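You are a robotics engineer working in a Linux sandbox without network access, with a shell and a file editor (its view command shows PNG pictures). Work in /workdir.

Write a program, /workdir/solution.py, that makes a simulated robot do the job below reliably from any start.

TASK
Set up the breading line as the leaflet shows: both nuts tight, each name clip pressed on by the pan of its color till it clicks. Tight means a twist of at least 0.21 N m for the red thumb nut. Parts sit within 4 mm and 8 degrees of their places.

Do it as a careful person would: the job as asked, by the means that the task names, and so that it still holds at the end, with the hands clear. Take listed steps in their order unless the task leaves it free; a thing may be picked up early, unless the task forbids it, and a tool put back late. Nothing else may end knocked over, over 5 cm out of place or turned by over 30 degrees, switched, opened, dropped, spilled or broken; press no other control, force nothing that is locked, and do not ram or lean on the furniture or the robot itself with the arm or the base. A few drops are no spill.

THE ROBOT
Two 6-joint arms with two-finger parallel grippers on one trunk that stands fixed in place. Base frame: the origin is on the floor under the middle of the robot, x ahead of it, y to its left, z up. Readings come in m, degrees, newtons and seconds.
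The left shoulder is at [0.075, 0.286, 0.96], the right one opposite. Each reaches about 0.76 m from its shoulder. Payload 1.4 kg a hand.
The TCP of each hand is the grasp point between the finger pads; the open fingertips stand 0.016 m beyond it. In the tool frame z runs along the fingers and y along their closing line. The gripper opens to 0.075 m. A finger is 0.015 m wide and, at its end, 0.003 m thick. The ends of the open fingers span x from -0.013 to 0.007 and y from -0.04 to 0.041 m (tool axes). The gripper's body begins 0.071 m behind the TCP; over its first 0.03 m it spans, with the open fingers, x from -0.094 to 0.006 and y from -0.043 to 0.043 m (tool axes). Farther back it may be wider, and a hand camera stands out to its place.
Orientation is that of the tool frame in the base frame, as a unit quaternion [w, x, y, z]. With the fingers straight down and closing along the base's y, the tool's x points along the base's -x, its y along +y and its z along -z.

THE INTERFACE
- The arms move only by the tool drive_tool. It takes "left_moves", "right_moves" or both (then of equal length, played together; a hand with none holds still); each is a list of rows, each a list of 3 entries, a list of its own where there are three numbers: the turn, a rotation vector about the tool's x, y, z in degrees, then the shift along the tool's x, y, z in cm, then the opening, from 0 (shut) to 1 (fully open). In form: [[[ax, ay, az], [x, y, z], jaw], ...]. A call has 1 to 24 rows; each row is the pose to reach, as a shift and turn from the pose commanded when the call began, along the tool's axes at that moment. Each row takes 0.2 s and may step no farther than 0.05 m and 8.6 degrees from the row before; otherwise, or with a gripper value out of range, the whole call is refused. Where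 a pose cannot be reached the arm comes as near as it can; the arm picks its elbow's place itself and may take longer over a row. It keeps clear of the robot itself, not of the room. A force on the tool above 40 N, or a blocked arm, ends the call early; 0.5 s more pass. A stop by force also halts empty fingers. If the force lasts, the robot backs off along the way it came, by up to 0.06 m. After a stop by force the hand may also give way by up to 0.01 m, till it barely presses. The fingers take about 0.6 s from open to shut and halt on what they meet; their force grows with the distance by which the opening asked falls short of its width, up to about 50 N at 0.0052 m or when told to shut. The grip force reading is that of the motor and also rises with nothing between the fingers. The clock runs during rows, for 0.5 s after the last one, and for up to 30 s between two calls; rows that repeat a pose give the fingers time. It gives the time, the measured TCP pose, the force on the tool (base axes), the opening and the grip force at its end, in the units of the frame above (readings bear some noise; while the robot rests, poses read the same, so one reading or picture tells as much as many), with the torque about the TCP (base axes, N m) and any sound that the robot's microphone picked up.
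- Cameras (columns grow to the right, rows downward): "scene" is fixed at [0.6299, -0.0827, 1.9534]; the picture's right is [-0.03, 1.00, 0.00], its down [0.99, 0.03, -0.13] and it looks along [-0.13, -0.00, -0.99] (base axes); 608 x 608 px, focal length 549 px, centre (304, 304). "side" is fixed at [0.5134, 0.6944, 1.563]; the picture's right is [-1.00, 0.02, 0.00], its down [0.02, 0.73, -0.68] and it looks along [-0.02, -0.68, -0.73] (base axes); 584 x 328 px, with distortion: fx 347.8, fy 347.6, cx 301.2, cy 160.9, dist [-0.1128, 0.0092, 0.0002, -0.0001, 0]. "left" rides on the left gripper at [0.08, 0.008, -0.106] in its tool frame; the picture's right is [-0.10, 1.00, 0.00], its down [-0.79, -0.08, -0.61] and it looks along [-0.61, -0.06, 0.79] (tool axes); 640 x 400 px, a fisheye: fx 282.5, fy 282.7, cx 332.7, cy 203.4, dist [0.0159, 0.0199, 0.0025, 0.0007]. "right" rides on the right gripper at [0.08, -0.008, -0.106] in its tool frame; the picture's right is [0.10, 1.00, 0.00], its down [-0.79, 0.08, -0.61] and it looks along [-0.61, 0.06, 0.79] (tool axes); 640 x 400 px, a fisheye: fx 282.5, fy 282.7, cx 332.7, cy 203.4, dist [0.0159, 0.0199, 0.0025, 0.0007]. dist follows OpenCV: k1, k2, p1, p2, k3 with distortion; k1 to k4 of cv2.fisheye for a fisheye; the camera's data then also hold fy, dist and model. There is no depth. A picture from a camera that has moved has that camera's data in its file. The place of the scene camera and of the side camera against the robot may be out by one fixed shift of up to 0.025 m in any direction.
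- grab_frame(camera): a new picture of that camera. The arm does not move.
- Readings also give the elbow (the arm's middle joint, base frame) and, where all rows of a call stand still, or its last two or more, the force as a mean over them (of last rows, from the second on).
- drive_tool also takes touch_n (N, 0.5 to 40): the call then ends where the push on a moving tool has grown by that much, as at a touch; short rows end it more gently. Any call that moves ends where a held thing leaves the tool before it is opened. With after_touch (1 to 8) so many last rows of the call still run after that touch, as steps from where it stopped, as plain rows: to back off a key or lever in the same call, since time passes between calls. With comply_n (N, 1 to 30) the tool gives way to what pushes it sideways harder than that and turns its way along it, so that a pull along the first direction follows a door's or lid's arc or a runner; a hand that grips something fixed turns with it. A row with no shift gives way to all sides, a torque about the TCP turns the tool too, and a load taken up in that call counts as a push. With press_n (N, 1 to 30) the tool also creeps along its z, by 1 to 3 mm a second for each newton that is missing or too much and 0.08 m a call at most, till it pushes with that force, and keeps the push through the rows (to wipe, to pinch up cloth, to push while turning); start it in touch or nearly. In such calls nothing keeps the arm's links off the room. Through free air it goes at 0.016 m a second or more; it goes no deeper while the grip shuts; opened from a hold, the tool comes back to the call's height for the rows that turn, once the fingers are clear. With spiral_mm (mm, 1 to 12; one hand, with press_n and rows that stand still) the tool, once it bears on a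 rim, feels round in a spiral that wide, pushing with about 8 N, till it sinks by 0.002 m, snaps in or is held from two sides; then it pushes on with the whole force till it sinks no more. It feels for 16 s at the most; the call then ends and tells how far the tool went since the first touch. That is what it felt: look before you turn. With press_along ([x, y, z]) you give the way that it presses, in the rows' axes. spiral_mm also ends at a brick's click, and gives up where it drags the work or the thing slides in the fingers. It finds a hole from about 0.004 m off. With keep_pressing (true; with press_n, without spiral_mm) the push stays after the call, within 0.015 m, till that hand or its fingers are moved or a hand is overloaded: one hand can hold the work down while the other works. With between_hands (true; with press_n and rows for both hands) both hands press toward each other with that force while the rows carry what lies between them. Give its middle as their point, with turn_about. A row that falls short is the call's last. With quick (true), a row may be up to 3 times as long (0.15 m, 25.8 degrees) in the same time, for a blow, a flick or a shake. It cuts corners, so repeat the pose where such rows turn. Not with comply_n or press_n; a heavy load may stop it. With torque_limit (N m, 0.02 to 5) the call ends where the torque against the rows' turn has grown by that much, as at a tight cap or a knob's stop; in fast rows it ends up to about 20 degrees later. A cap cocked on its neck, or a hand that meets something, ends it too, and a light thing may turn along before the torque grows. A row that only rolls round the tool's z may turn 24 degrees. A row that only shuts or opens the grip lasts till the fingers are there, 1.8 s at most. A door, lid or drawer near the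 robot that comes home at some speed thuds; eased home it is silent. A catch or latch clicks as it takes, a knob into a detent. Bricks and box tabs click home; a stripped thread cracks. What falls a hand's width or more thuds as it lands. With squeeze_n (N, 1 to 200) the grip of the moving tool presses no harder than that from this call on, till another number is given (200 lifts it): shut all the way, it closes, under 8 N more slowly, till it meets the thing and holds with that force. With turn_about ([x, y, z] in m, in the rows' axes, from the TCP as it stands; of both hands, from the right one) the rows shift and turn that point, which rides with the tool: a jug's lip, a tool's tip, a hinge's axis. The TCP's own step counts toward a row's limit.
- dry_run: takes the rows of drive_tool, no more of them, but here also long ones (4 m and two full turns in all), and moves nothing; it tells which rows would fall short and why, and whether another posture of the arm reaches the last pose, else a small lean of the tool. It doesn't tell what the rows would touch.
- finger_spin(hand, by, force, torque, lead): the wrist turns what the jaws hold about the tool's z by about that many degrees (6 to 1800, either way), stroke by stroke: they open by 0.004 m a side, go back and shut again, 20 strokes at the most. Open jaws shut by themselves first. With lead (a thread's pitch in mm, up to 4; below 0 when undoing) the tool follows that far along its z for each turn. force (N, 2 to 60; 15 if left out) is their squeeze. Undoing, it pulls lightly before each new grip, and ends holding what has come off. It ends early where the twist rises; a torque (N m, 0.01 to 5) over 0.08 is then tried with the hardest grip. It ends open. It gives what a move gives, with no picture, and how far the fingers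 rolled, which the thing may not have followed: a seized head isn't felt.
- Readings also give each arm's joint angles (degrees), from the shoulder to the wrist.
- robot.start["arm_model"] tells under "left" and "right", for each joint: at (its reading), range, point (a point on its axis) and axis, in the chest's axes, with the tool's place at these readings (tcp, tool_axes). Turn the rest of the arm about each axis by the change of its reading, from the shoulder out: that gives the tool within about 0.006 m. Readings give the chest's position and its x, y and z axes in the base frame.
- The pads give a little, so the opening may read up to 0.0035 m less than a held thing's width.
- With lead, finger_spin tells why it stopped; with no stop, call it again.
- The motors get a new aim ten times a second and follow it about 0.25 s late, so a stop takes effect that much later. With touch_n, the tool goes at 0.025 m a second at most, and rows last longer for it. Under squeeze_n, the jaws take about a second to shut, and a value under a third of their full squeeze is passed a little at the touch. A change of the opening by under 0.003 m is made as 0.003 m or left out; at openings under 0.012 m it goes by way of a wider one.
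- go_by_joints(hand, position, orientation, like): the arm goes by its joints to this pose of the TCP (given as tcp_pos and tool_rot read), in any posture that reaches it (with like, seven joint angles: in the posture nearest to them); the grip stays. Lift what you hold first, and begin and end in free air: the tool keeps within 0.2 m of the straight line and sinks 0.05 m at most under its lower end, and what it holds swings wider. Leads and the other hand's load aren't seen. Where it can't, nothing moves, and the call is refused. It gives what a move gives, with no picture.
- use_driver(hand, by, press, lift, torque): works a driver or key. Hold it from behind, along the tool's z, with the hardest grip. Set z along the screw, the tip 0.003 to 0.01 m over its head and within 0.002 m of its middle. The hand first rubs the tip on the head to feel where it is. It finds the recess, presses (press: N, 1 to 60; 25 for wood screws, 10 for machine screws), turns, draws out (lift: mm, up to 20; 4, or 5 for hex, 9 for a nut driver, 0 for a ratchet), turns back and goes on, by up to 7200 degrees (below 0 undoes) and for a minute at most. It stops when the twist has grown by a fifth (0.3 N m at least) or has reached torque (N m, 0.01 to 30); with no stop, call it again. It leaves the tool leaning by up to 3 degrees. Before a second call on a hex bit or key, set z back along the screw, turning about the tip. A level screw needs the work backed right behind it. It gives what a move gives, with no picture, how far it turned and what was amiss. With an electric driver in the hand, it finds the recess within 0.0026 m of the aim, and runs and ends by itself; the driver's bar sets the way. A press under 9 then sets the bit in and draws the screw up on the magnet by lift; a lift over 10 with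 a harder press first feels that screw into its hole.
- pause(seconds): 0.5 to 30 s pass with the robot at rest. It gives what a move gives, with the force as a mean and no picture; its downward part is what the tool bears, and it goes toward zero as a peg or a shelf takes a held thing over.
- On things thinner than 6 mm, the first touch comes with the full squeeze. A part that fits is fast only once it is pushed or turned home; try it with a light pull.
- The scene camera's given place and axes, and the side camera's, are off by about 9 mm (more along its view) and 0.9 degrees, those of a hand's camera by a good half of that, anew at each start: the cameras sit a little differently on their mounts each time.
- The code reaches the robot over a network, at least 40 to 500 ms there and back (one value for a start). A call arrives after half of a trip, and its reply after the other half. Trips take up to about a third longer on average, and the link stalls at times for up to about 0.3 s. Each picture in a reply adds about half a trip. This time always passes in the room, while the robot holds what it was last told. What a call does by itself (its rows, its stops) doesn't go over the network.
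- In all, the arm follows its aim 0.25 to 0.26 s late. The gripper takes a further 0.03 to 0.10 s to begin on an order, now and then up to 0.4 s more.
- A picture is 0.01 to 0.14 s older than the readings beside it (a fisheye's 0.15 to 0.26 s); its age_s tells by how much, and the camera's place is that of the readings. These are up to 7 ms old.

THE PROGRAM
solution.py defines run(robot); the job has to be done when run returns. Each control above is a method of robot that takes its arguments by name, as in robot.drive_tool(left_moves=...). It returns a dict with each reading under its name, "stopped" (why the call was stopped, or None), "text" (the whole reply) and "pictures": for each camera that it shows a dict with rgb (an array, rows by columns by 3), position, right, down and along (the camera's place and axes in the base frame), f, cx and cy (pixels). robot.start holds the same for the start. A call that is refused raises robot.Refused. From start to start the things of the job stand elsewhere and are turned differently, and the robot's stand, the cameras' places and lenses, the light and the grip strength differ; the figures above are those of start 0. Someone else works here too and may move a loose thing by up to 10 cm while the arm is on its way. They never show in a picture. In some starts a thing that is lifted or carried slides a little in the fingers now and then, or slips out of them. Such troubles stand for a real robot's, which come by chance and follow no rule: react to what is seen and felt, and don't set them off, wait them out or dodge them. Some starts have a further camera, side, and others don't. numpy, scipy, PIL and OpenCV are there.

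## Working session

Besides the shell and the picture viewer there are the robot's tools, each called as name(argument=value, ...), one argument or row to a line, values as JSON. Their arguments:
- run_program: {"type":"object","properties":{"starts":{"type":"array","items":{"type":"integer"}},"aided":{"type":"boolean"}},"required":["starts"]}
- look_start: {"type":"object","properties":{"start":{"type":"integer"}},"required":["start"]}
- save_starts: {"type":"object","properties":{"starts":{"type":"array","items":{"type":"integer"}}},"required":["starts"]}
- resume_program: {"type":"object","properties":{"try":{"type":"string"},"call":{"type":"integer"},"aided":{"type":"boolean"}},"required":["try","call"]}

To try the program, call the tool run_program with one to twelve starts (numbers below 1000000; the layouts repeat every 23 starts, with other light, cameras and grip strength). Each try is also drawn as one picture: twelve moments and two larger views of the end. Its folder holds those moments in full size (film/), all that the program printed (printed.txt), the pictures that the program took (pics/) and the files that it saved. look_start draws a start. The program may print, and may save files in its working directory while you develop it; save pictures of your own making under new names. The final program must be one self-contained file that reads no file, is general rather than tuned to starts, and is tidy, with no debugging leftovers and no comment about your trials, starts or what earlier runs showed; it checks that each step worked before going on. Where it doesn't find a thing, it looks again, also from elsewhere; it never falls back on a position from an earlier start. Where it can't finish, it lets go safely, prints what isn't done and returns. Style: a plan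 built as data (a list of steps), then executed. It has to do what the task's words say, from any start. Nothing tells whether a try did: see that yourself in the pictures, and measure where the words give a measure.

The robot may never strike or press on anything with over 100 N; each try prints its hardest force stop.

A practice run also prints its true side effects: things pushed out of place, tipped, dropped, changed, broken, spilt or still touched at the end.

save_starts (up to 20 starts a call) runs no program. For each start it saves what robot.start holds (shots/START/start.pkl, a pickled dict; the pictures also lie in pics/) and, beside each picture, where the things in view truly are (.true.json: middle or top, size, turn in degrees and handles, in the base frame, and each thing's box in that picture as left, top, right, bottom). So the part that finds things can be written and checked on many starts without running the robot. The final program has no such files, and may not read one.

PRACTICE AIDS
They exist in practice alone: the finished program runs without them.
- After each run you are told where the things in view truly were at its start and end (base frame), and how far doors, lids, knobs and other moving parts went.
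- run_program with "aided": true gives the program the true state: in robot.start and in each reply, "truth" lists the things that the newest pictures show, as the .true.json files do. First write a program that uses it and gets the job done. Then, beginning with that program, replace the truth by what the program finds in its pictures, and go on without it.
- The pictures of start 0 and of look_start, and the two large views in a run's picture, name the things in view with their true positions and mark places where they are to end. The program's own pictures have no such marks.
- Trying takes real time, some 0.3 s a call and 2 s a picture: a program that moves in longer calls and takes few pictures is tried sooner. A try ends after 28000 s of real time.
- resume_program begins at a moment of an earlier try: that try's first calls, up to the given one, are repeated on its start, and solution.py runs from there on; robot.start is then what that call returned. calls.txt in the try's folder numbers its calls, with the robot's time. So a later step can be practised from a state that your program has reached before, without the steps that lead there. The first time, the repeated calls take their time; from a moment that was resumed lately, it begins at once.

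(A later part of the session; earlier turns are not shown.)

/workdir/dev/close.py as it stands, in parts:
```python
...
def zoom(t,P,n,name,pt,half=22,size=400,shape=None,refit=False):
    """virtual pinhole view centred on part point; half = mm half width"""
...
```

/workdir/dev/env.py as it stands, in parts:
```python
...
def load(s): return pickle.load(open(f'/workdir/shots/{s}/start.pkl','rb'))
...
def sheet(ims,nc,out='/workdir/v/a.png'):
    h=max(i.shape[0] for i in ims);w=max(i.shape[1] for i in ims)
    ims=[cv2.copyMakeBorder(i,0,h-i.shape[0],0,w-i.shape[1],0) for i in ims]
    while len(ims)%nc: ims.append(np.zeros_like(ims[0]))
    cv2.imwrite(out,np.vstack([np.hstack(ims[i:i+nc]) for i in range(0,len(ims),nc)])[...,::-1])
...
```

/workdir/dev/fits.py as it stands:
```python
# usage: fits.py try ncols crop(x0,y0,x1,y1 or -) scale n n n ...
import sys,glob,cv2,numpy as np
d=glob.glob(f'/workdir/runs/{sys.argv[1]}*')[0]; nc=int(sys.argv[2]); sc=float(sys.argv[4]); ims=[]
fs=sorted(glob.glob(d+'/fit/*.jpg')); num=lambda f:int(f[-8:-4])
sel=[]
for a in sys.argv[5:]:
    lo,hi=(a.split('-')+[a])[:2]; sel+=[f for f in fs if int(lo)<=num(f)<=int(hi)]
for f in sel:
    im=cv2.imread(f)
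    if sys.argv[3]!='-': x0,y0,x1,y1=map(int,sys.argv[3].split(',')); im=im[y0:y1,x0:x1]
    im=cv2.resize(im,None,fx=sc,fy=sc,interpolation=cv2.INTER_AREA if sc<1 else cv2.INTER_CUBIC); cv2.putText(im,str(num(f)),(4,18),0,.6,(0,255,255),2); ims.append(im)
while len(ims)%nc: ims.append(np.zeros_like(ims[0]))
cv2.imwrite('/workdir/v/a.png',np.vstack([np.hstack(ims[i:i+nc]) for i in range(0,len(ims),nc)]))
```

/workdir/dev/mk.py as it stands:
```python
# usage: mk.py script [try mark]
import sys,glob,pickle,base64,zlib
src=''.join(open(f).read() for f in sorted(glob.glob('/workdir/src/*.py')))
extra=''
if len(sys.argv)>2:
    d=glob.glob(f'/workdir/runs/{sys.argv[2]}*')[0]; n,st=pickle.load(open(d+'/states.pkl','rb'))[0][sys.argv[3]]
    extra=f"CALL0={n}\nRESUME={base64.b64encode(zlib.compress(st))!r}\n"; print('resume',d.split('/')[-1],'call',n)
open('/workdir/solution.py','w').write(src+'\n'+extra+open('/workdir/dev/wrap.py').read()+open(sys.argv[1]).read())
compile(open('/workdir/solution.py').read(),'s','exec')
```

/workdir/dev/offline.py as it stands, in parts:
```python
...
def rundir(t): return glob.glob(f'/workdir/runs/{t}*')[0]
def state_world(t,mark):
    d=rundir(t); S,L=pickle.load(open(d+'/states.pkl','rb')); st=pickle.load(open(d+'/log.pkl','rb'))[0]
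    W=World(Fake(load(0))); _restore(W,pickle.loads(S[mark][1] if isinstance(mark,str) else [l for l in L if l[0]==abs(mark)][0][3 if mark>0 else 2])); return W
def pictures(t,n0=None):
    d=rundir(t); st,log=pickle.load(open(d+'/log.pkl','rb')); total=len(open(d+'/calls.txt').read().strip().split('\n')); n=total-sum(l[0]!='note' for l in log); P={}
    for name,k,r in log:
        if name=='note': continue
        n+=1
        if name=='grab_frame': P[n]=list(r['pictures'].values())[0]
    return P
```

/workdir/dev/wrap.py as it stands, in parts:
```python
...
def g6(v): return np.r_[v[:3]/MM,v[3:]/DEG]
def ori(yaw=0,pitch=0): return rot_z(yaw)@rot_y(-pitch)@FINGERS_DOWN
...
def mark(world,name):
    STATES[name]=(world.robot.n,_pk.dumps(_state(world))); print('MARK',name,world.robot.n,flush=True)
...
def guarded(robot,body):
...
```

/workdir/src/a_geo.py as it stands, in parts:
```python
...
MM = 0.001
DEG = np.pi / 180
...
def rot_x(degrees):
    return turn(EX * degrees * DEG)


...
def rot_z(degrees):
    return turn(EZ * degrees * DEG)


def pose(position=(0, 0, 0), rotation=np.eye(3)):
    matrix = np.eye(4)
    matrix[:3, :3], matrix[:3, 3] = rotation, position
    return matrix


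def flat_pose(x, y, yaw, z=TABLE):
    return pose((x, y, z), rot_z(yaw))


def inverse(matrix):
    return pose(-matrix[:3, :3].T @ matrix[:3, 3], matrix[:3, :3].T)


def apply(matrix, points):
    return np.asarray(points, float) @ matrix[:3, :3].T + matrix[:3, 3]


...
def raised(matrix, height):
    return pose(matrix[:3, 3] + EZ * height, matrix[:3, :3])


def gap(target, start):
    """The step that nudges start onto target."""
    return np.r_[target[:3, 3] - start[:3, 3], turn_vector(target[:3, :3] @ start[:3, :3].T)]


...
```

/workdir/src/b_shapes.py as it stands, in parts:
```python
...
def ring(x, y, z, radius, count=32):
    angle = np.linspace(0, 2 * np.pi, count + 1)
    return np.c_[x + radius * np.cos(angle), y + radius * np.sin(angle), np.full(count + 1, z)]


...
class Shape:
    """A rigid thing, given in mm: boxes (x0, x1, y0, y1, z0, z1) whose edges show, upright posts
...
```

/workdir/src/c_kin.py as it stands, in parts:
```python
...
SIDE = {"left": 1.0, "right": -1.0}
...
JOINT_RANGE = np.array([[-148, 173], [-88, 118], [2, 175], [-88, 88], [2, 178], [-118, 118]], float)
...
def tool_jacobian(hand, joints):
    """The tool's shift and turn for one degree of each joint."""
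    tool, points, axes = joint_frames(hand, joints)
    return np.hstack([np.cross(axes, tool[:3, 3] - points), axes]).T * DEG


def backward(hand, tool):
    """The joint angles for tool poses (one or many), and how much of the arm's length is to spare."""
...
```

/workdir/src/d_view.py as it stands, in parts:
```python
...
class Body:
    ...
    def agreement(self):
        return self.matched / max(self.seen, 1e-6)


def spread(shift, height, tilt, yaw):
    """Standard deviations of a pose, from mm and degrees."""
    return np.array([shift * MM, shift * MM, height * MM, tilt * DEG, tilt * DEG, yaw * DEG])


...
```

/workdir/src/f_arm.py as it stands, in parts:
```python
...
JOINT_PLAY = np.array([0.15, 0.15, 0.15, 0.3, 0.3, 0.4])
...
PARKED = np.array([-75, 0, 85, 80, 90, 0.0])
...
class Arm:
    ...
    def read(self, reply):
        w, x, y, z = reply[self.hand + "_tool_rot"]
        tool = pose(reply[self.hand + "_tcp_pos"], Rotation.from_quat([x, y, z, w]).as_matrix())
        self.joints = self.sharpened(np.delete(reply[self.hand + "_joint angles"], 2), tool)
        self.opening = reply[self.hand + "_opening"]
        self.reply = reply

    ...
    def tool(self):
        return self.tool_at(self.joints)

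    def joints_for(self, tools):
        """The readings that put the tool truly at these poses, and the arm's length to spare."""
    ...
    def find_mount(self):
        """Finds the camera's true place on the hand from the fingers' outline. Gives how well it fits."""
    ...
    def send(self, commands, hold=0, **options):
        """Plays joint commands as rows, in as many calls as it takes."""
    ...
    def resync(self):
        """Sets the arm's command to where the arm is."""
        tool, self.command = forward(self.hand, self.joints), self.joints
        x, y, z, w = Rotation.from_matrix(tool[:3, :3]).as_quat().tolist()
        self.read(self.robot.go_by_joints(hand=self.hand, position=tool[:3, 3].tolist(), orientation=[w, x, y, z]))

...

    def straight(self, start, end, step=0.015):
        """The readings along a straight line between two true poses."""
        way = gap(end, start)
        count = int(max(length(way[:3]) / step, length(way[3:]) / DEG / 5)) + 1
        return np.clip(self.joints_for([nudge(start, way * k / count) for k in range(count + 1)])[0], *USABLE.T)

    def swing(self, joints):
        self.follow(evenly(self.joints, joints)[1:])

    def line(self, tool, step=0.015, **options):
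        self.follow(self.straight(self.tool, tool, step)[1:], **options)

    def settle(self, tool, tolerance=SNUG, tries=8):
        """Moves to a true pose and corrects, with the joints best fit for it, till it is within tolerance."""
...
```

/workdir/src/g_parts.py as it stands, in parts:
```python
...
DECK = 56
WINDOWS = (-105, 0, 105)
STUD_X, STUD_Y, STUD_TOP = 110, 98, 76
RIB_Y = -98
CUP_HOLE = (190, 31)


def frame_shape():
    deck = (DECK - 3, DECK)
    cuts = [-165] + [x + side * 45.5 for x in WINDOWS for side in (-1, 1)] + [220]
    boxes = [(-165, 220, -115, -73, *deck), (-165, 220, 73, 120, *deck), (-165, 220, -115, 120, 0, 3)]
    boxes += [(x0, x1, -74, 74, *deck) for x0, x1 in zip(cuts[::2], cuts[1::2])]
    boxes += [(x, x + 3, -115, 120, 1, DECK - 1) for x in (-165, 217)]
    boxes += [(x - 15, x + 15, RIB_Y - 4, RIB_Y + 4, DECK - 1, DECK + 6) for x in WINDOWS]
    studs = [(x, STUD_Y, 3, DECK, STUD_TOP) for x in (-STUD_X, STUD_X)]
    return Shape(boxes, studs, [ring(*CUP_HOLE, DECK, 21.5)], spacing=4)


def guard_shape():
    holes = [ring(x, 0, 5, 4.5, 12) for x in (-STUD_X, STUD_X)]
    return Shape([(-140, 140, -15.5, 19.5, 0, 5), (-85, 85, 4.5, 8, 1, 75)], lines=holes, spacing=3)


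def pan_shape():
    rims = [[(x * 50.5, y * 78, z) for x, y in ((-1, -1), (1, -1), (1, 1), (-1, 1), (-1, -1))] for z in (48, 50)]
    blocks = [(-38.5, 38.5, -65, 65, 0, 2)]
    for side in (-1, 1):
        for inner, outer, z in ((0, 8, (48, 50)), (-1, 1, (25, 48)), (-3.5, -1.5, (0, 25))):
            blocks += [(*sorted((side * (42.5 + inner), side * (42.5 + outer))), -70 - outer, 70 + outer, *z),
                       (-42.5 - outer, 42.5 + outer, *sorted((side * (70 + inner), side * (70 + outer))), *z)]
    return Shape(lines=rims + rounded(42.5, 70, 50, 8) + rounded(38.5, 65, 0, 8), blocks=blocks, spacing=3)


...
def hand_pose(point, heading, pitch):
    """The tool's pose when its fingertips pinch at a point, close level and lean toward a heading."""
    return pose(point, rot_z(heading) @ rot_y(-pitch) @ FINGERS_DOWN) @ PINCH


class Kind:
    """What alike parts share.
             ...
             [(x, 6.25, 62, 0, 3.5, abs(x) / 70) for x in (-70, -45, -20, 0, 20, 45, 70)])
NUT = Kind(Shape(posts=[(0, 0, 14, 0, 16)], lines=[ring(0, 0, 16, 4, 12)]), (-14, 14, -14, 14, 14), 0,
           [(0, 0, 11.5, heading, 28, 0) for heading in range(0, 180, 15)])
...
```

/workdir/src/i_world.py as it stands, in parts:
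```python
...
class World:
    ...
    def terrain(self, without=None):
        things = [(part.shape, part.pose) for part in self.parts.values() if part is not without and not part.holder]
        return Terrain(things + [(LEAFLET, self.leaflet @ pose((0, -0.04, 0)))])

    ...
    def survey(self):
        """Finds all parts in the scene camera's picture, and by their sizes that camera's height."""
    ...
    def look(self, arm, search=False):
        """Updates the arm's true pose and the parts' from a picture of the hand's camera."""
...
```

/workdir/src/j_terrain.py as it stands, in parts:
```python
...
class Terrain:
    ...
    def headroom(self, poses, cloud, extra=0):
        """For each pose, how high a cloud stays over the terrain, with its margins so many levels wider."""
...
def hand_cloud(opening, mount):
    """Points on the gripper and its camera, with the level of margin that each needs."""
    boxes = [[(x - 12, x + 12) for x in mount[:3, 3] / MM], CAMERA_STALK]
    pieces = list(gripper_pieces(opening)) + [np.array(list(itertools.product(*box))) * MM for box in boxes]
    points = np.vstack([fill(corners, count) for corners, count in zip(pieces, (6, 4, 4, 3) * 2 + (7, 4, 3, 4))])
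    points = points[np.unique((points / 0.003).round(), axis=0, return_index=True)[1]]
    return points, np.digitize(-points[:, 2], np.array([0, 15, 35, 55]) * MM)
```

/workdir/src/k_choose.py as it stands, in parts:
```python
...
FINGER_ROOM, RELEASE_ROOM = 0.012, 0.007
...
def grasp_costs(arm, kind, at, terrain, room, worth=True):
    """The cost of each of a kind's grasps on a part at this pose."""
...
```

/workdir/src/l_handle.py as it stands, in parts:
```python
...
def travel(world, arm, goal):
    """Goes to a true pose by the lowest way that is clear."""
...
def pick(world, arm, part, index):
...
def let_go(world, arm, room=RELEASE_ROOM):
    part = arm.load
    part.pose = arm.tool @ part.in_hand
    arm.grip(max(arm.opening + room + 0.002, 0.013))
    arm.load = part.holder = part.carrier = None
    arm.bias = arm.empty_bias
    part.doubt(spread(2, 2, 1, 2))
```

```bash
cd /workdir && export OMP_NUM_THREADS=1 OPENBLAS_NUM_THREADS=1 && python - <<'E'
import re
s=open('src/g_parts.py').read()
s=s.replace("CUP_HOLE = (190, 31)","CUP_HOLE = (187.5, 30)")
a=s.index("def frame_shape"); b=s.index("def pan_shape")
s=s[:a]+'''def frame_shape():
    deck = (DECK - 3, DECK)
    cuts = [-165] + [x + side * 45.8 for x in WINDOWS for side in (-1, 1)] + [220]
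    boxes = [(-165, 220, -115, -73.4, *deck), (-165, 220, 73.4, 118.4, *deck), (-165, 220, -115, 118.4, 0, 3)]
    boxes += [(x0, x1, -74, 74, *deck) for x0, x1 in zip(cuts[::2], cuts[1::2])]
    boxes += [(x, x + 3, -115, 118.4, 1, DECK - 1) for x in (-165, 217)]
    boxes += [(x - 15, x + 15, RIB_Y - 3.7, RIB_Y + 3.7, DECK - 1, RIB_TOP) for x in WINDOWS]
    studs = [(x, STUD_Y, 3.7, DECK, STUD_TOP - 1.5) for x in (-STUD_X, STUD_X)]
    return Shape(boxes, studs, [ring(*CUP_HOLE, DECK, 21)], spacing=4)


def guard_shape():
    holes = [ring(x, 0, 5, 4.8, 12) for x in (-STUD_X, STUD_X)]
    return Shape([(-140, 140, -15.5, 19.5, 0, 5), (-85, 85, 4.3, 8.3, 1, 75)], lines=holes, spacing=3)


'''+s[b:]
s=s.replace("RIB_Y = -98","RIB_Y, RIB_TOP = -98, 61.5")
s=s.replace("NUT = Kind(Shape(posts=[(0, 0, 14, 0, 16)], lines=[ring(0, 0, 16, 4, 12)]), (-14, 14, -14, 14, 14), 0,","NUT = Kind(Shape(posts=[(0, 0, 14, 4, 16), (0, 0, 10, 0, 4)], lines=[ring(0, 0, 16, 4.3, 12)]), (-14, 14, -14, 14, 14), 0,")
open('src/g_parts.py','w').write(s)
E
cat > /tmp/x.py <<'E'
exec(open('/workdir/dev/close.py').read())
P=pictures('020'); z=lambda *a,**k:zoom('020',P,*a,**k)
ims=[z(n,'nut 1',(0,0,8),22,refit=True) for n in (50,52)]+[z(n,'nut 2',(0,0,8),22,refit=True) for n in (81,79)]
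ims+=[z(n,'draining grid',(0,y,8),40,refit=True) for n,y in ((66,50),(66,-50),(68,50),(68,-50))]
sheet(ims,4)
E
python /tmp/x.py; cat runs/015_start21/printed.txt | tail -22; sed -n 40,48p runs/015_start21/calls.txt | cut -c1-200
```

```text
10 inf
20 inf
22 inf
25 1.8438762938278188
[[-0.9  0.   0.3 -0. ]
 [ 0.   1.   0.   0. ]
 [-0.3  0.  -0.9  0.1]
 [ 0.   0.   0.   1. ]]
  look 24 [-0.7 -0.4  1.5  0.4 -0.3  0.1] frame 0.66/496 guard 0.84/154
  look 26 [-0.7 -1.7  0.8  0.2 -0.1 -0.3] frame 0.65/466 guard 0.68/171
  look 28 [ 0.2 -0.8  0.5  0.2 -0.1 -0.3] frame 0.66/473 guard 0.69/172
  look 31 [ 0.3 -0.4  0.   0.2 -0.  -0.3] frame 0.66/518 guard 0.72/121
opening 0.0036 [ 0.7 -0.4 -1.3  0.5  0.3 -0.2]
MARK guard held 31
  look 33 [-0.8  1.1 -2.4 -0.1  0.3 -0.1] frame 0.69/518 guard 0.57/122
  look 37 [ 0.1  3.4 -1.5  0.   0.3  0.1] frame 0.68/516 guard 0.55/122
miss [ 0.8  2.6 -2.2  0.1  0.1  0.1] [-0.1 -0.6 -0.2 -1.1 -0.  -0.1]
  look 42 [-0.3  1.8 -1.6 -0.   0.2  0. ] frame 0.67/505 guard 0.46/122
miss [-1.4 -1.8 -2.2 -0.   0.4 -0. ] [ 0.1 -1.4  0.2 -1.5 -0.  -0. ]
  look 47 [-0.3  1.6  0.5 -0.   0.   0.2] frame 0.68/516 guard 0.49/121
miss [ 0.7 -3.   3.  -0.2 -0.3 -0.1] [ 0.1 -1.  -0.3 -1.1  0.  -0. ]
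MARK guard over 47
40 117.2 s drive_tool
41 119.0 s drive_tool
42 119.3 s grab_frame
43 121.4 s drive_tool
44 123.2 s drive_tool
45 125.0 s drive_tool
46 126.8 s drive_tool
47 127.1 s grab_frame
```

View /workdir/v/a.png

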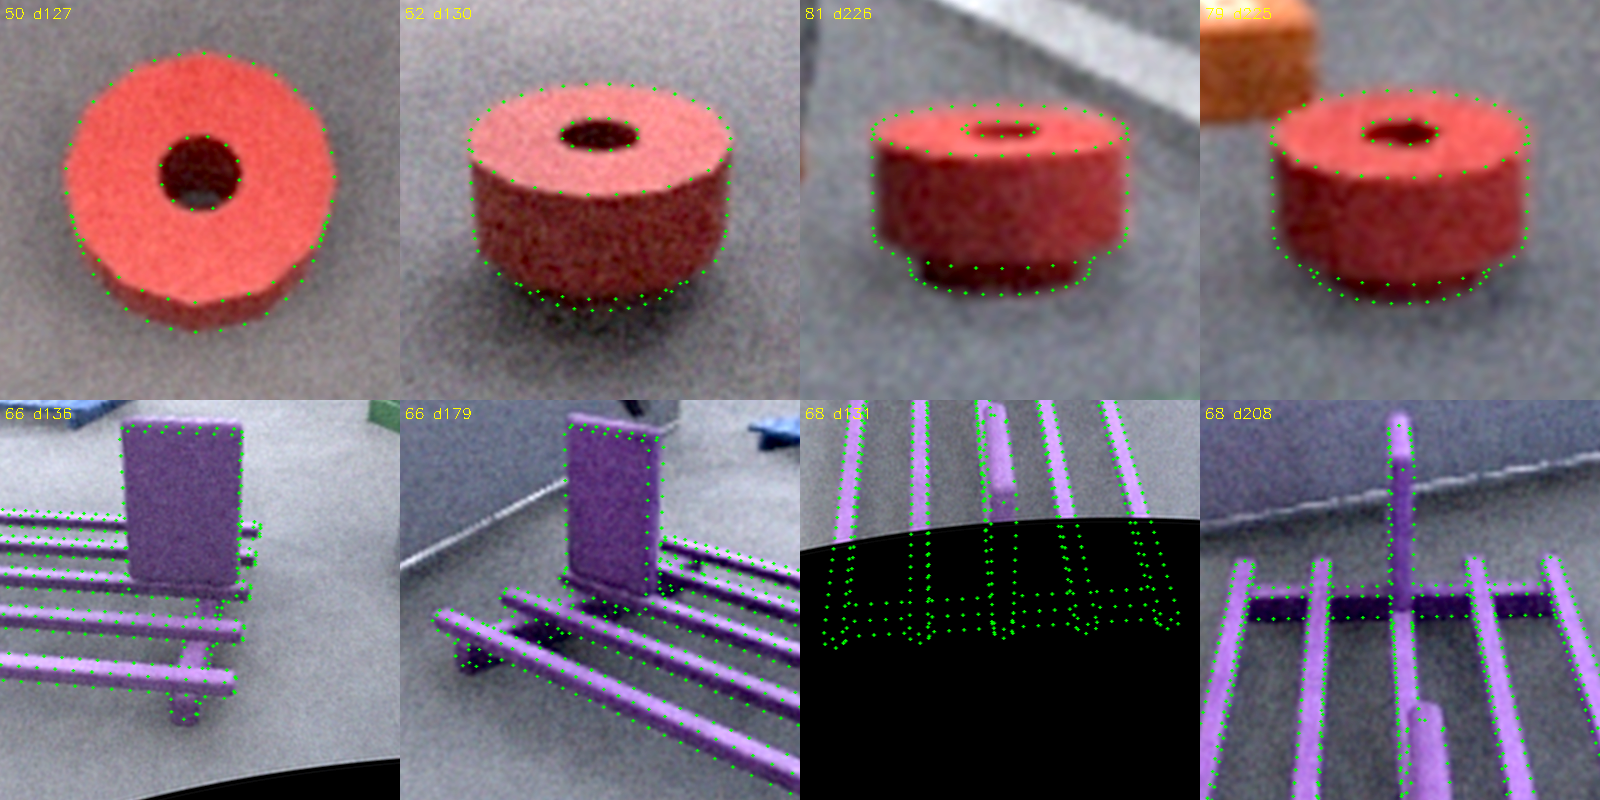

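```bash
cd /workdir && export OMP_NUM_THREADS=1 OPENBLAS_NUM_THREADS=1 && python - <<'E'
s=open('src/f_arm.py').read()
s=s.replace("DROOP = ","STIFFNESS = np.array([80, 80, 80, 10, 10, 10]) * DEG\nDROOP = ")
s=s.replace('''    def straight(self''','''    def effort(self, force, point, torque=(0, 0, 0)):
        """How far the joints' commands must lead for the tool to bear on a point with a force and a torque."""
        wrench = np.r_[force, torque + np.cross(point - self.tool[:3, 3], force)]
        return tool_jacobian(self.hand, self.joints).T @ wrench / DEG / STIFFNESS

    def straight(self''')
open('src/f_arm.py','w').write(s)
E
cat > dev/e7.py <<'E'
VERBOSE=True
def body(world):
    g=world.parts['guard']; F=world.frame; arm=world.arms[0]; lean=25
    seat=lambda h,lean=lean:F.pose@pose((0,0.098,0.056+h),rot_x(lean))
    goal=lambda h:seat(h)@inverse(g.in_hand)
    rel=lambda:g6(gap(inverse(F.pose)@(arm.tool@g.in_hand if g.holder else g.pose),pose((0,0.098,0.056))))
    for h in(0.025,0.022):
        ok=arm.settle(goal(h),spread(1,1.5,2,0.6)); print(ok,rel()); world.look(arm); print('seen',rel())
    arm.settle(goal(0.022),spread(1,1.5,2,0.6)); print(rel())
    arm.line(goal(0.014),step=0.002,free=False); print('down',rel()); world.look(arm); print('seen',rel())
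    base=arm.command; p=seat(0.016)[:3,3]
    for f in (3,):
        rows=[base+arm.effort((w*np.cos(a),w*np.sin(a),-f*min(1,k/4)),p) for k,a in enumerate(np.arange(16)*np.pi/4) for w in [1.0*(k>2)]]
        arm.send(rows+[base+arm.effort((0,0,-f),p)],hold=2); print('push',rel(),arm.reply['left_ft_force'])
    arm.send(np.linspace(arm.command,arm.joints+arm.bias,4),hold=1); print('relaxed',rel()); world.look(arm); print('seen',rel())
    mark(world,'guard in')
    let_go(world,arm,0.02); g.pose=seat(0,0); print(arm.reply['text'][-300:]); world.look(arm,True); print(rel())
    arm.line(raised(arm.tool,0.04)); world.look(arm,True); print(rel())
    mark(world,'guard on')
def run(robot): guarded(robot,body)
E
python dev/mk.py dev/e7.py 015 "guard over"
```

```text
resume 015_start21 call 47
```

resume_program(
  try="015_start21",
  call=47,
)

```text
start 21: the program ran to its end; ended at 170 s after 25 calls; force stops 0; side effects: none; picture: runs/021_start21/film.png
truly, at the start (base frame, m): breading frame middle [0.571, 0.168, 0.778], turned -91.0 degrees; white breading pan middle [0.464, 0.555, 0.765], turned 10.0 degrees; yellow breading pan middle [0.638, 0.485, 0.765], turned -68.0 degrees; orange breading pan middle [0.324, 0.551, 0.765], turned -4.0 degrees; sifting grid middle [0.664, -0.127, 0.761], turned 148.0 degrees; draining grid middle [0.463, -0.118, 0.761], turned 158.0 degrees; drip bridge middle [0.536, -0.301, 0.755], turned -83.0 degrees; drip bridge middle [0.294, -0.069, 0.755], turned -172.0 degrees; fork cup middle [0.453, -0.235, 0.782], turned 120.0 degrees; splash guard middle [0.363, 0.183, 0.777], turned -91.0 degrees; starch name clip middle [0.271, 0.207, 0.747], turned 174.0 degrees; egg name clip middle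 [0.27, 0.286, 0.747], turned 91.0 degrees; crumbs name clip middle [0.275, 0.147, 0.747], turned 106.0 degrees; red thumb nut middle [0.321, 0.404, 0.748], turned -36.0 degrees; red thumb nut middle [0.302, 0.074, 0.748], turned 37.0 degrees
truly, at the end (base frame, m): breading frame middle [0.571, 0.168, 0.778], turned -91.0 degrees; white breading pan middle [0.464, 0.555, 0.765], turned 10.0 degrees; yellow breading pan middle [0.638, 0.485, 0.765], turned -68.0 degrees; orange breading pan middle [0.324, 0.551, 0.765], turned -4.0 degrees; sifting grid middle [0.664, -0.127, 0.761], turned 148.0 degrees; draining grid middle [0.463, -0.118, 0.761], turned 158.0 degrees; drip bridge middle [0.536, -0.301, 0.755], turned -83.0 degrees; drip bridge middle [0.294, -0.069, 0.755], turned -172.0 degrees; fork cup middle [0.453, -0.235, 0.782], turned 120.0 degrees; splash guard middle [0.67, 0.194, 0.835], turned -91.0 degrees; starch name clip middle [0.271, 0.207, 0.747], turned 174.0 degrees; egg name clip middle [0.27, 0.286, 0.747], turned 91.0 degrees; crumbs name clip middle [0.275, 0.147, 0.747], turned 106.0 degrees; red thumb nut middle [0.321, 0.404, 0.748], turned -36.0 degrees; red thumb nut middle [0.302, 0.074, 0.748], turned 37.0 degrees; breading line leaflet middle [0.854, 0.284, 0.873], turned -89.0 degrees
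False [-1.4 -0.2 26.6 25.2  0.3 -0.1]
  look 57 [-0.1 -1.3  0.1  0.   0.1 -0.1] frame 0.65/507 guard 0.42/121
seen [ 2.4 -0.7 26.2 25.   0.3 -0.5]
True [-0.9 -0.1 22.4 25.2  1.2 -0.3]
  look 62 [-0.   0.2  0.2  0.   0.1 -0. ] frame 0.66/495 guard 0.50/122
seen [-1.  -0.3 22.7 25.   1.3 -0.5]
[-1.7 -0.1 22.5 25.   1.4 -0.4]
down [-2.9 -0.2 17.9 25.2  0.7  0.4]
  look 65 [-0.2 -2.2 -0.2  0.2  0.1 -0.3] frame 0.64/491 guard 0.57/121
seen [ 0.5 -0.8 17.4 25.1  0.9  0. ]
push [-1.2 -1.  14.8 25.   0.9  0. ] [8.0, -0.5, 0.3]
relaxed [-0.4 -0.4 15.2 25.2  1.  -0.1]
  look 68 [-0.3 -0.9 -0.1 -0.1  0.  -0.1] frame 0.64/488 guard 0.63/121
seen [-0.2 -0.4 16.2 25.2  0.8 -0.1]
MARK guard in 68
: 0.0749
right_grasp_force: 0.0
right_joint angles: [-75.5, -0.2, 0.0, 85.5, 79.6, 90.1, 0.3]
right_elbow: [0.0649, -0.3181, 1.2239]
left joints allow a turn about the tool's z of: [40.0, -50.0]
chest position: [0.0001, -0.0001, 0.9599]
chest axes: [[1.0, 0.0, 0.0], [0.0, 1.0, 0.0], [0.0, 0.0, 1.0]]
  look 70 [ 0.2 -0.   0.1 -0.   0.  -0.1] frame 0.65/466 None
[ 1.2  0.8  3.8  1.8  0.  -0.1]
  look 72 [-0.1 -0.5  0.1 -0.2 -0.1 -0.1] frame 0.68/503 None
[ 0.1  1.3  1.9  0.9 -0.2 -0.3]
MARK guard on 72
```

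```bash
cd /workdir && export OMP_NUM_THREADS=1 OPENBLAS_NUM_THREADS=1 && python dev/fits.py 021 2 - 0.62 62 68 70 72 && cat > /tmp/x.py <<'E'
exec(open('/workdir/dev/offline.py').read())
for t in ('015','021'):
    d=rundir(t); st,log=pickle.load(open(d+'/log.pkl','rb')); S,L=pickle.load(open(d+'/states.pkl','rb')); L={l[0]:l for l in L}
    n=0 if t=='015' else 47; prev=None
    for name,k,r in log:
        if name=='note': continue
        n+=1
        if name=='grab_frame' and n in L and L[n][1]=='left' and n>21:
            W=state_world(t,n); a=W.arms[0]; T=inverse(W.frame.pose)@a.tool
            F0=flat_pose(0.5715,0.1955,-91)
            true=F0@T; j,_=backward('left',true); print(n,'   true-read',j-a.joints)
        elif name!='grab_frame' and 'left_joint angles' in r:
            q=np.delete(r['left_joint angles'],2)
            if prev is not None and n>21: print(n,'dq',(q-prev))
            prev=q
E
python /tmp/x.py
```

```text
22 dq [ 78.3  16.5  27.4 -34.4 -16.3 -56.1]
23 dq [ 14.6   2.5   5.4  -7.1  -2.7 -10.6]
24    true-read [ 0.43 -0.87  0.73 -1.47  0.21 -5.01]
25 dq [-0.3  2.9  0.8 -3.3 -0.5 -0.7]
26    true-read [ 0.79 -0.98  0.92 -1.53  0.26 -4.92]
27 dq [-0.6  0.3  0.  -0.4 -0.2  0.2]
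28    true-read [ 0.76 -0.93  0.86 -1.48  0.34 -5.04]
29 dq [-0.1  0.3 -0.4  0.1 -0.2  0. ]
30 dq [ 0.  -2.2 -1.7  4.1  0.   0. ]
31    true-read [ 0.81 -0.87  0.87 -1.47  0.41 -5.02]
32 dq [ -7.6  35.8 -73.4  16.1   3.   -9.3]
33    true-read [ 0.23 -2.04  3.49 -2.54  0.01 -5.73]
34 dq [ 0.3 -0.5  2.9 -2.8  0.7 -0.4]
35 dq [ 0.   0.   0.  -0.4  0.   0.1]
36 dq [ 0.   0.   0.1 -0.6  0.   0. ]
37    true-read [-0.11 -1.66  2.9  -2.17  0.1  -5.92]
38 dq [ 0.1 -0.2  2.6 -2.3  0.1  0.3]
39 dq [ 0.3  0.   0.1 -0.1 -0.2  0.1]
40 dq [-0.3  0.   0.2 -0.2 -0.2 -0.4]
41 dq [ 0.3  0.  -0.5  0.5  0.2  0.3]
42    true-read [-0.08 -1.64  3.02 -2.26  0.17 -5.92]
43 dq [-0.3 -0.1  0.1 -0.1  0.1 -0.1]
44 dq [ 0.3 -0.4  0.  -0.2 -0.2  0. ]
45 dq [-0.2  0.2 -0.1  0.  -0.1  0. ]
46 dq [ 0.3  0.  -0.1  0.1 -0.1  0. ]
47    true-read [-0.1  -1.78  2.93 -2.24  0.3  -5.81]
49 dq [ 0.   0.   0.   0.   0.  -0.1]
50 dq [-0.1  0.   0.1  0.   0.1  0. ]
51 dq [ 0.1  0.   0.  -0.1  0.  -0.2]
52 dq [ 0.  -0.1  0.   0.   0.   0. ]
53 dq [0. 0. 0. 0. 0. 0.]
54 dq [0.  0.  0.1 0.  0.6 0. ]
55 dq [-0.1  0.   0.   0.  -0.3  0. ]
56 dq [ 0.   0.  -0.1  0.  -0.2  0. ]
57    true-read [ 0.18 -1.57  2.58 -1.98  0.39 -5.84]
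58 dq [ 0.1  0.   1.  -0.9  0.6  0.1]
59 dq [ 0.  -0.1  0.  -0.1  0.2  0. ]
60 dq [0.  0.  0.1 0.  0.1 0. ]
61 dq [0. 0. 0. 0. 0. 0.]
62    true-read [ 0.07 -1.45  2.33 -1.78  0.38 -5.93]
63 dq [0.  0.  0.  0.  0.1 0. ]
64 dq [-0.3 -0.5  2.3 -2.2 -0.6  0.7]
65    true-read [ 0.37 -1.34  2.25 -1.73  0.57 -6.03]
66 dq [-0.1  0.   0.5 -0.5 -0.1 -0.1]
67 dq [ 0.1  0.  -0.1  0.   0.1 -0.1]
68    true-read [ 0.26 -1.51  2.5  -1.96  0.38 -5.91]
69 dq [ 0.1  0.   0.  -0.4  0.   0.1]
70    true-read [ 0.19 -1.43  2.31 -1.85  0.44 -5.96]
71 dq [-0.1  0.4 -8.9  8.9 -0.1 -0.1]
72    true-read [ 0.19 -1.86  3.09 -2.3   0.23 -5.98]
```

View /workdir/v/a.png

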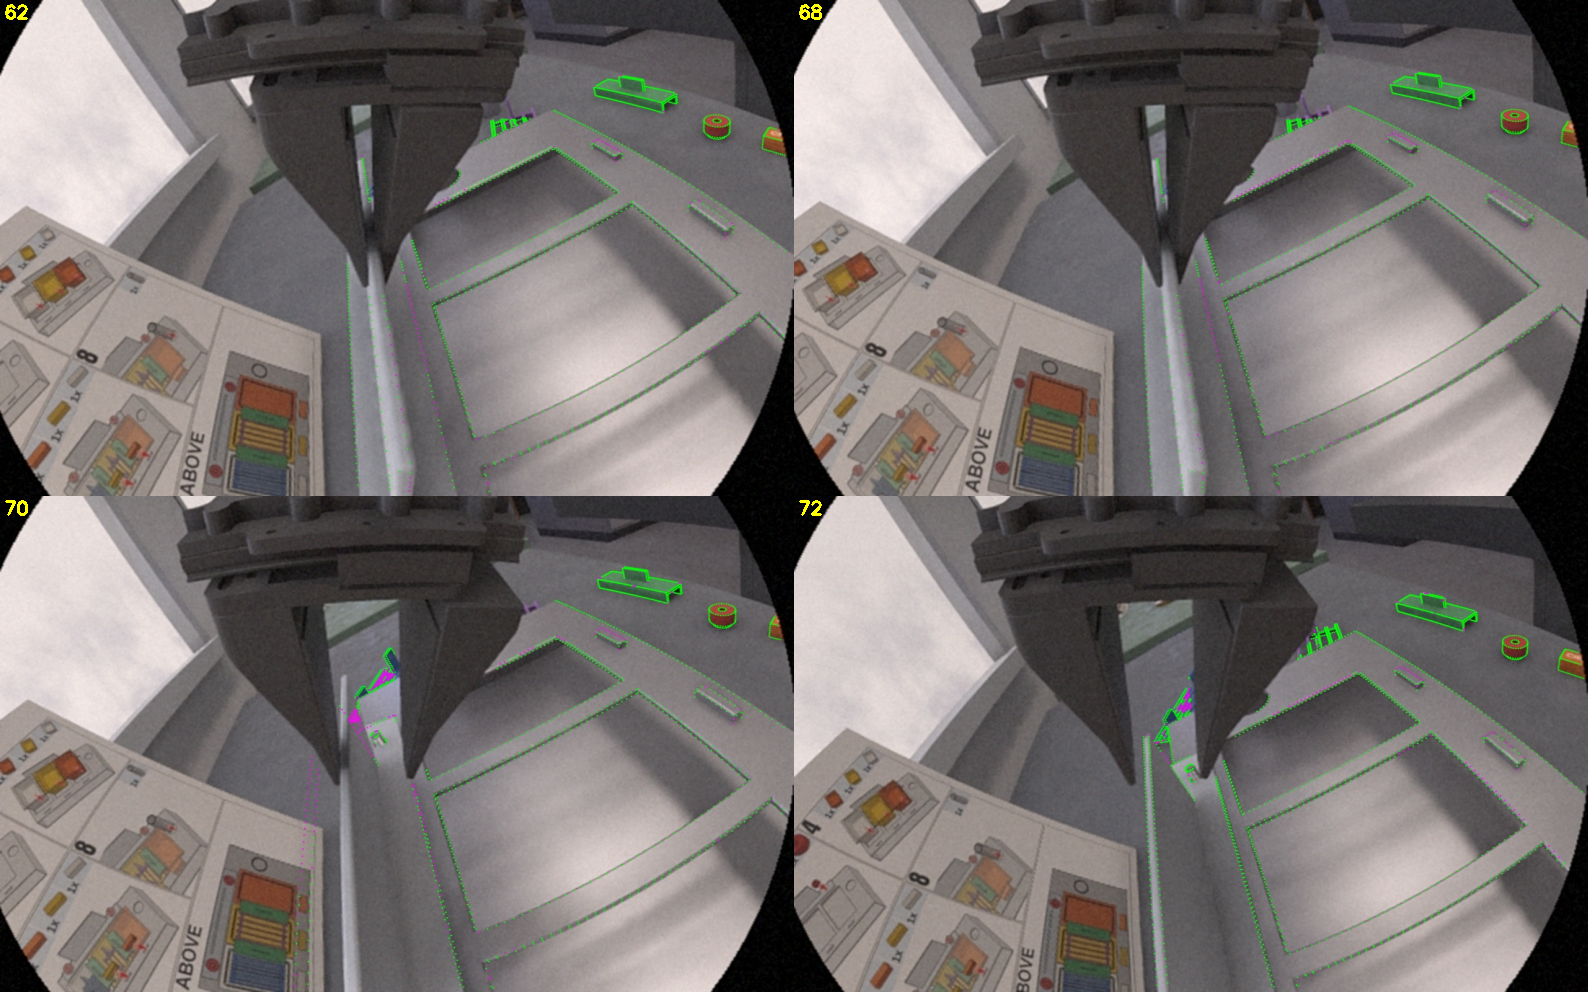

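```bash
cd /workdir && export OMP_NUM_THREADS=1 OPENBLAS_NUM_THREADS=1 && cat > dev/e8.py <<'E'
def wake(world):
    for a in world.arms:
        s=SIDE[a.hand]; a.resync()
        a.swing(a.joints_for(pose((0.45,0.32*s,1.12),ori(-5*s,72)))[0])
        a.mount,ag=a.find_mount(); a.swing(PARKED)
    world.survey()
    for a in world.arms:
        s=SIDE[a.hand]
        for p,y,t in(((0.38,0.3,1.0),0,0),((0.42,0.1,0.97),-80,10)):
            a.swing(a.joints_for(pose(np.multiply(p,(1,s,1)),ori(y*s,t)))[0]); world.look(a,True)
        a.swing(PARKED)
def body(world):
    global JOINT_PLAY
    wake(world); mark(world,'awake'); F=world.frame
    np.set_printoptions(precision=2); JOINT_PLAY=JOINT_PLAY*3
    for a in world.arms:
        s=SIDE[a.hand]; x,y=F.pose[:2,3]
        for p,h,t in(((0.5,y+0.05*s,0.88),-20*s,15),((0.56,y+0.05*s,0.88),-25*s,45),((0.52,y+0.08*s,0.89),-90*s,5)):
            q=a.joints_for(pose(p,ori(h,t)))[0]; a.swing(q); world.look(a,True); out=[]
            for path in([-2,0],[2,0],[0.3],[1.0],[0.7],[0]):
                for d in path: a.swing(q+d*np.array([1,1,1,-1,1,1]))
                world.look(a); true=inverse(F.pose)@a.tool
                if not out: F0=F.pose
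                out.append(np.r_[a.joints-q,backward(a.hand,F0@true)[0]-a.joints])
            out=np.array(out); out[:,6:]-=out[:2,6:].mean(0); print(a.hand,h,t,q.round(),F.agreement.round(2)); print(out)
        a.swing(PARKED)
def run(robot): guarded(robot,body)
E
python dev/mk.py dev/e8.py
```

```text
(no output)
```

run_program(
  starts=[7],
)

```text
start 7: the program ran to its end; ended at 285 s after 125 calls; force stops 0; side effects: none; picture: runs/022_start7/film.png
truly, at the start (base frame, m): breading frame middle [0.606, -0.003, 0.778], turned -90.0 degrees; white breading pan middle [0.58, 0.37, 0.765], turned 25.0 degrees; yellow breading pan middle [0.789, 0.279, 0.765], turned 101.0 degrees; orange breading pan middle [0.418, 0.295, 0.765], turned -8.0 degrees; sifting grid middle [0.721, -0.324, 0.761], turned 143.0 degrees; draining grid middle [0.59, -0.322, 0.761], turned 3.0 degrees; drip bridge middle [0.549, -0.501, 0.755], turned 170.0 degrees; drip bridge middle [0.384, -0.323, 0.755], turned 155.0 degrees; fork cup middle [0.474, -0.325, 0.782], turned -48.0 degrees; splash guard middle [0.452, 0.012, 0.777], turned -91.0 degrees; starch name clip middle [0.383, -0.015, 0.747], turned -58.0 degrees; egg name clip middle [0.383, 0.057, 0.747], turned -152.0 degrees; crumbs name clip middle [0.387, -0.177, 0.747], turned -116.0 degrees; red thumb nut middle [0.393, 0.145, 0.748], turned 2.0 degrees; red thumb nut middle [0.454, -0.227, 0.748], turned 22.0 degrees
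truly, at the end (base frame, m): breading frame middle [0.606, -0.003, 0.778], turned -90.0 degrees; white breading pan middle [0.58, 0.37, 0.765], turned 25.0 degrees; yellow breading pan middle [0.789, 0.279, 0.765], turned 101.0 degrees; orange breading pan middle [0.418, 0.295, 0.765], turned -8.0 degrees; sifting grid middle [0.721, -0.324, 0.761], turned 143.0 degrees; draining grid middle [0.59, -0.322, 0.761], turned 3.0 degrees; drip bridge middle [0.549, -0.501, 0.755], turned 170.0 degrees; drip bridge middle [0.384, -0.323, 0.755], turned 155.0 degrees; fork cup middle [0.474, -0.325, 0.782], turned -48.0 degrees; splash guard middle [0.452, 0.012, 0.777], turned -91.0 degrees; starch name clip middle [0.383, -0.015, 0.747], turned -58.0 degrees; egg name clip middle [0.383, 0.057, 0.747], turned -152.0 degrees; crumbs name clip middle [0.387, -0.177, 0.747], turned -116.0 degrees; red thumb nut middle [0.393, 0.145, 0.748], turned 2.0 degrees; red thumb nut middle [0.454, -0.227, 0.748], turned 22.0 degrees
6  0.02]]
left -25.0 45 [26. 33. 94.  7. 92. -2.] 0.57
[[-0.13  0.36  0.44 -0.2  -0.01  0.01  0.03  0.05 -0.03  0.    0.01 -0.04]
 [-0.26 -0.23  0.16 -0.49 -0.06 -0.01 -0.03 -0.05  0.03 -0.   -0.01  0.04]
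 [ 0.12  0.61  0.17 -0.21  0.37  0.28 -0.09 -0.03  0.04 -0.04  0.03 -0.04]
 [ 0.85  0.94  1.01 -1.39  0.74  0.73 -0.15 -0.12  0.11 -0.03 -0.03 -0.1 ]
 [ 0.74  0.89  0.47 -0.62  0.74  0.77 -0.04 -0.07  0.1  -0.04 -0.02 -0.13]
 [ 0.09  0.52 -0.27 -0.01 -0.04  0.17  0.02  0.01  0.01 -0.01 -0.07 -0.01]]
left -90.0 5 [ 28.  59.  36.  81.  88. -65.] 0.66
[[ 0.15 -0.1  -0.56  0.55  0.13  0.2   0.07 -0.1   0.16 -0.09  0.03  0.02]
 [-0.13  0.98 -0.44  0.21  0.08 -0.12 -0.07  0.1  -0.16  0.09 -0.03 -0.02]
 [ 0.15  0.55  0.87 -0.53  0.15  0.06 -0.19 -0.94  1.98 -0.94 -0.04 -0.04]
 [ 1.08  0.54  2.44 -1.72  1.35  1.35 -0.12 -1.87  3.85 -1.95 -0.04 -0.05]
 [ 0.69  0.59  1.28 -1.    0.46  0.55  0.09 -0.78  1.52 -0.69  0.02  0.05]
 [ 0.04  0.07 -0.85  0.3   0.07 -0.01 -0.02  3.12 -6.14  3.37 -0.06 -0.02]]
right 20.0 15 [33. 55. 46. 64. 95. 14.] 0.66
[[-0.03  0.21 -0.07  0.57 -0.11 -0.23 -0.09  0.18 -0.35  0.19 -0.04 -0.04]
 [-0.04 -0.86  0.25 -0.29 -0.1  -0.04  0.09 -0.18  0.35 -0.19  0.04  0.04]
 [ 0.03  0.41  0.25 -0.27  0.09  0.04  0.04 -0.1   0.11 -0.02  0.02  0.02]
 [ 1.13  0.46  1.15 -1.08  1.19  0.91 -0.08 -0.62  1.14 -0.49 -0.02 -0.04]
 [ 0.88  0.5   0.7  -0.73  0.7   0.72  0.16 -0.55  1.07 -0.54  0.07 -0.02]
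 [ 0.19  0.49 -0.07  0.45  0.16  0.03  0.2  -0.09  0.23 -0.14  0.14 -0.02]]
right 25.0 45 [31. 38. 86. 10. 95.  6.] 0.64
[[ 0.03  1.13 -0.19  0.48 -0.21 -0.1  -0.04 -0.01  0.03  0.   -0.04 -0.02]
 [-0.09 -0.28  0.58 -0.87 -0.06 -0.27  0.04  0.01 -0.03 -0.    0.04  0.02]
 [ 0.28  0.25  0.45 -0.3   0.44  0.43 -0.08 -0.05  0.07 -0.08  0.04  0.03]
 [ 1.02  1.04  1.02 -0.89  0.98  0.93  0.05 -0.11  0.11 -0.04  0.03 -0.01]
 [ 0.77  0.83  1.01 -0.85  0.81  0.54  0.22 -0.05  0.09 -0.07  0.09  0.03]
 [ 0.04 -0.14  0.18  0.02 -0.06  0.21  0.02  0.03 -0.05 -0.03  0.02  0.06]]
right 90.0 5 [ 32.  71.  13.  92.  87. -56.] 0.68
[[-0.03 -0.2   4.19 -5.94  0.04  0.12  0.02 -0.5   1.04 -0.55  0.02  0.01]
 [-0.04  0.36  6.26 -6.53 -0.02  0.09 -0.02  0.5  -1.04  0.55 -0.02 -0.01]
 [ 0.25  0.2   6.44 -6.72  0.38  0.2  -0.02  0.64 -1.22  0.62 -0.04 -0.06]
 [ 0.95 -0.16  3.22 -5.55  0.89  1.12 -0.01 -1.07  2.   -1.1  -0.02 -0.05]
 [ 0.64  1.45  5.07 -5.65  0.64  0.31  0.08 -0.1   0.16  0.01 -0.04 -0.08]
 [-0.02  1.52  5.25 -5.53  0.1  -0.1   0.13 -0.2  -0.03  0.14  0.02 -0.04]]
```

```bash
cd /workdir && export OMP_NUM_THREADS=1 OPENBLAS_NUM_THREADS=1 && cat > /tmp/x.py <<'E'
exec(open('/workdir/dev/offline.py').read())
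W=state_world('021','guard on'); arm=W.arms[0]; F=W.frame; n=W.parts['nut 1']; T=W.terrain(n)
H=np.arange(-120,61,5)
for z in (76+9,61+9):
  for pitch in (35,41,46,50,54):
    tools=np.array([hand_pose(apply(F.pose,(-0.11,0.098,z*MM)),h,pitch) for h in H])
    j,sp=arm.joints_for(tools); room=np.minimum(j-JOINT_RANGE[:,0],JOINT_RANGE[:,1]-j).min(-1)
    hr=T.headroom(tools,hand_cloud(0.037,arm.mount))
    print(z,pitch,'reach',H[(sp>0.004)&(room>4)],'clear',H[hr>0][[0,-1]] if (hr>0).any() else None)
seat=F.pose@pose((-0.11,0.098,0.076))
c=grasp_costs(arm,NUT,n.pose,W.terrain(),FINGER_ROOM); print([(i%14,i//14) for i in np.flatnonzero(np.isfinite(c)) if i%14>7])
E
python /tmp/x.py
```

```text
85 35 reach [-25 -20 -15 -10  -5   0   5  10  15  20  25  30] clear [-115  -35]
85 41 reach [-40 -35 -30 -25 -20 -15 -10  -5   0   5  10  15  20  25  30  35  40] clear [-120  -25]
85 46 reach [-50 -45 -40 -35 -30 -25 -20 -15 -10  -5   0   5  10  15  20  25  30  35  40  45  50] clear [-120  -15]
85 50 reach [-50 -45 -40 -35 -30 -25 -20 -15 -10  -5   0   5  10  15  20  25  30  35  40  45  50  55] clear [-120  -15]
85 54 reach [-55 -50 -45 -40 -35 -30 -25 -20 -15 -10  -5   0   5  10  15  20  25  30  35  40  45  50  55] clear [-120  -10]
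70 35 reach [-30 -25 -20 -15 -10  -5   0   5  10  15  20  25  30] clear None
70 41 reach [-45 -40 -35 -30 -25 -20 -15 -10  -5   0   5  10  15  20  25  30  35  40  45] clear None
70 46 reach [-50 -45 -40 -35 -30 -25 -20 -15 -10  -5   0   5  10  15  20  25  30  35  40  45  50] clear None
70 50 reach [-55 -50 -45 -40 -35 -30 -25 -20 -15 -10  -5   0   5  10  15  20  25  30  35  40  45  50  55] clear None
70 54 reach [-55 -50 -45 -40 -35 -30 -25 -20 -15 -10  -5   0   5  10  15  20  25  30  35  40  45  50  55] clear None
[(np.int64(8), np.int64(0)), (np.int64(9), np.int64(0)), (np.int64(8), np.int64(2)), (np.int64(8), np.int64(4)), (np.int64(8), np.int64(6)), (np.int64(9), np.int64(6)), (np.int64(8), np.int64(12)), (np.int64(9), np.int64(12)), (np.int64(8), np.int64(23)), (np.int64(9), np.int64(23))]
```

```bash
cd /workdir && export OMP_NUM_THREADS=1 OPENBLAS_NUM_THREADS=1 && cat > dev/e9.py <<'E'
VERBOSE=True
def tr(world,name='red thumb nut'):
    return [{k:v for k,v in o.items() if k not in('box','size','name')} for o in (world.robot.truth or []) if o['name']==name and o['centre'][0]>0.5]
def body(world):
    n=world.parts['nut 1']; F=world.frame; arm=world.arms[0]; FOCUS[0]=n
    world.parts['guard'].carrier='frame'
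    c=grasp_costs(arm,NUT,n.pose,world.terrain(),FINGER_ROOM); c[np.arange(len(c))%14!=8]=np.inf; i=c.argmin()
    pick(world,arm,n,i); print(arm.opening,g6(gap(inverse(n.in_hand),NUT.grasps[i])))
    mark(world,'nut held')
    def goal(h,head=-18):
        t=F.pose@pose((-0.11,0.098,0.076+h))@inverse(n.in_hand); a=np.degrees(np.arctan2(-t[0,1],t[1,1]))
        return F.pose@pose((-0.11,0.098,0.076+h),rot_z(head-a))@inverse(n.in_hand)
    rel=lambda:g6(gap(inverse(F.pose)@(arm.tool@n.in_hand if n.holder else n.pose),pose((-0.11,0.098,0.076))))
    travel(world,arm,goal(0.02)); world.look(arm,True)
    for h in(0.006,0.003,0.003):
        ok=arm.settle(goal(h),spread(1,1.5,1.5,5),tries=3); print(ok,rel()); world.look(arm); print('seen',rel())
    mark(world,'nut over')
    arm.line(goal(-0.006),step=0.002,free=False); print('down',rel()); world.look(arm); print('seen',rel(),tr(world))
    base=arm.command; p=apply(F.pose,(-0.11,0.098,0.076)); f=4
    rows=[base+arm.effort((w*np.cos(a),w*np.sin(a),-f*min(1,k/4)),p) for k,a in enumerate(np.arange(16)*np.pi/4) for w in [1.0*(k>2)]]
    arm.send(rows+[base+arm.effort((0,0,-f),p)],hold=2); print('push',rel(),arm.reply['left_ft_force']); world.look(arm); print('seen',rel(),tr(world))
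    mark(world,'nut on')
def run(robot): guarded(robot,body)
E
python dev/mk.py dev/e9.py 021 "guard on"
```

```text
resume 021_start21 call 72
```

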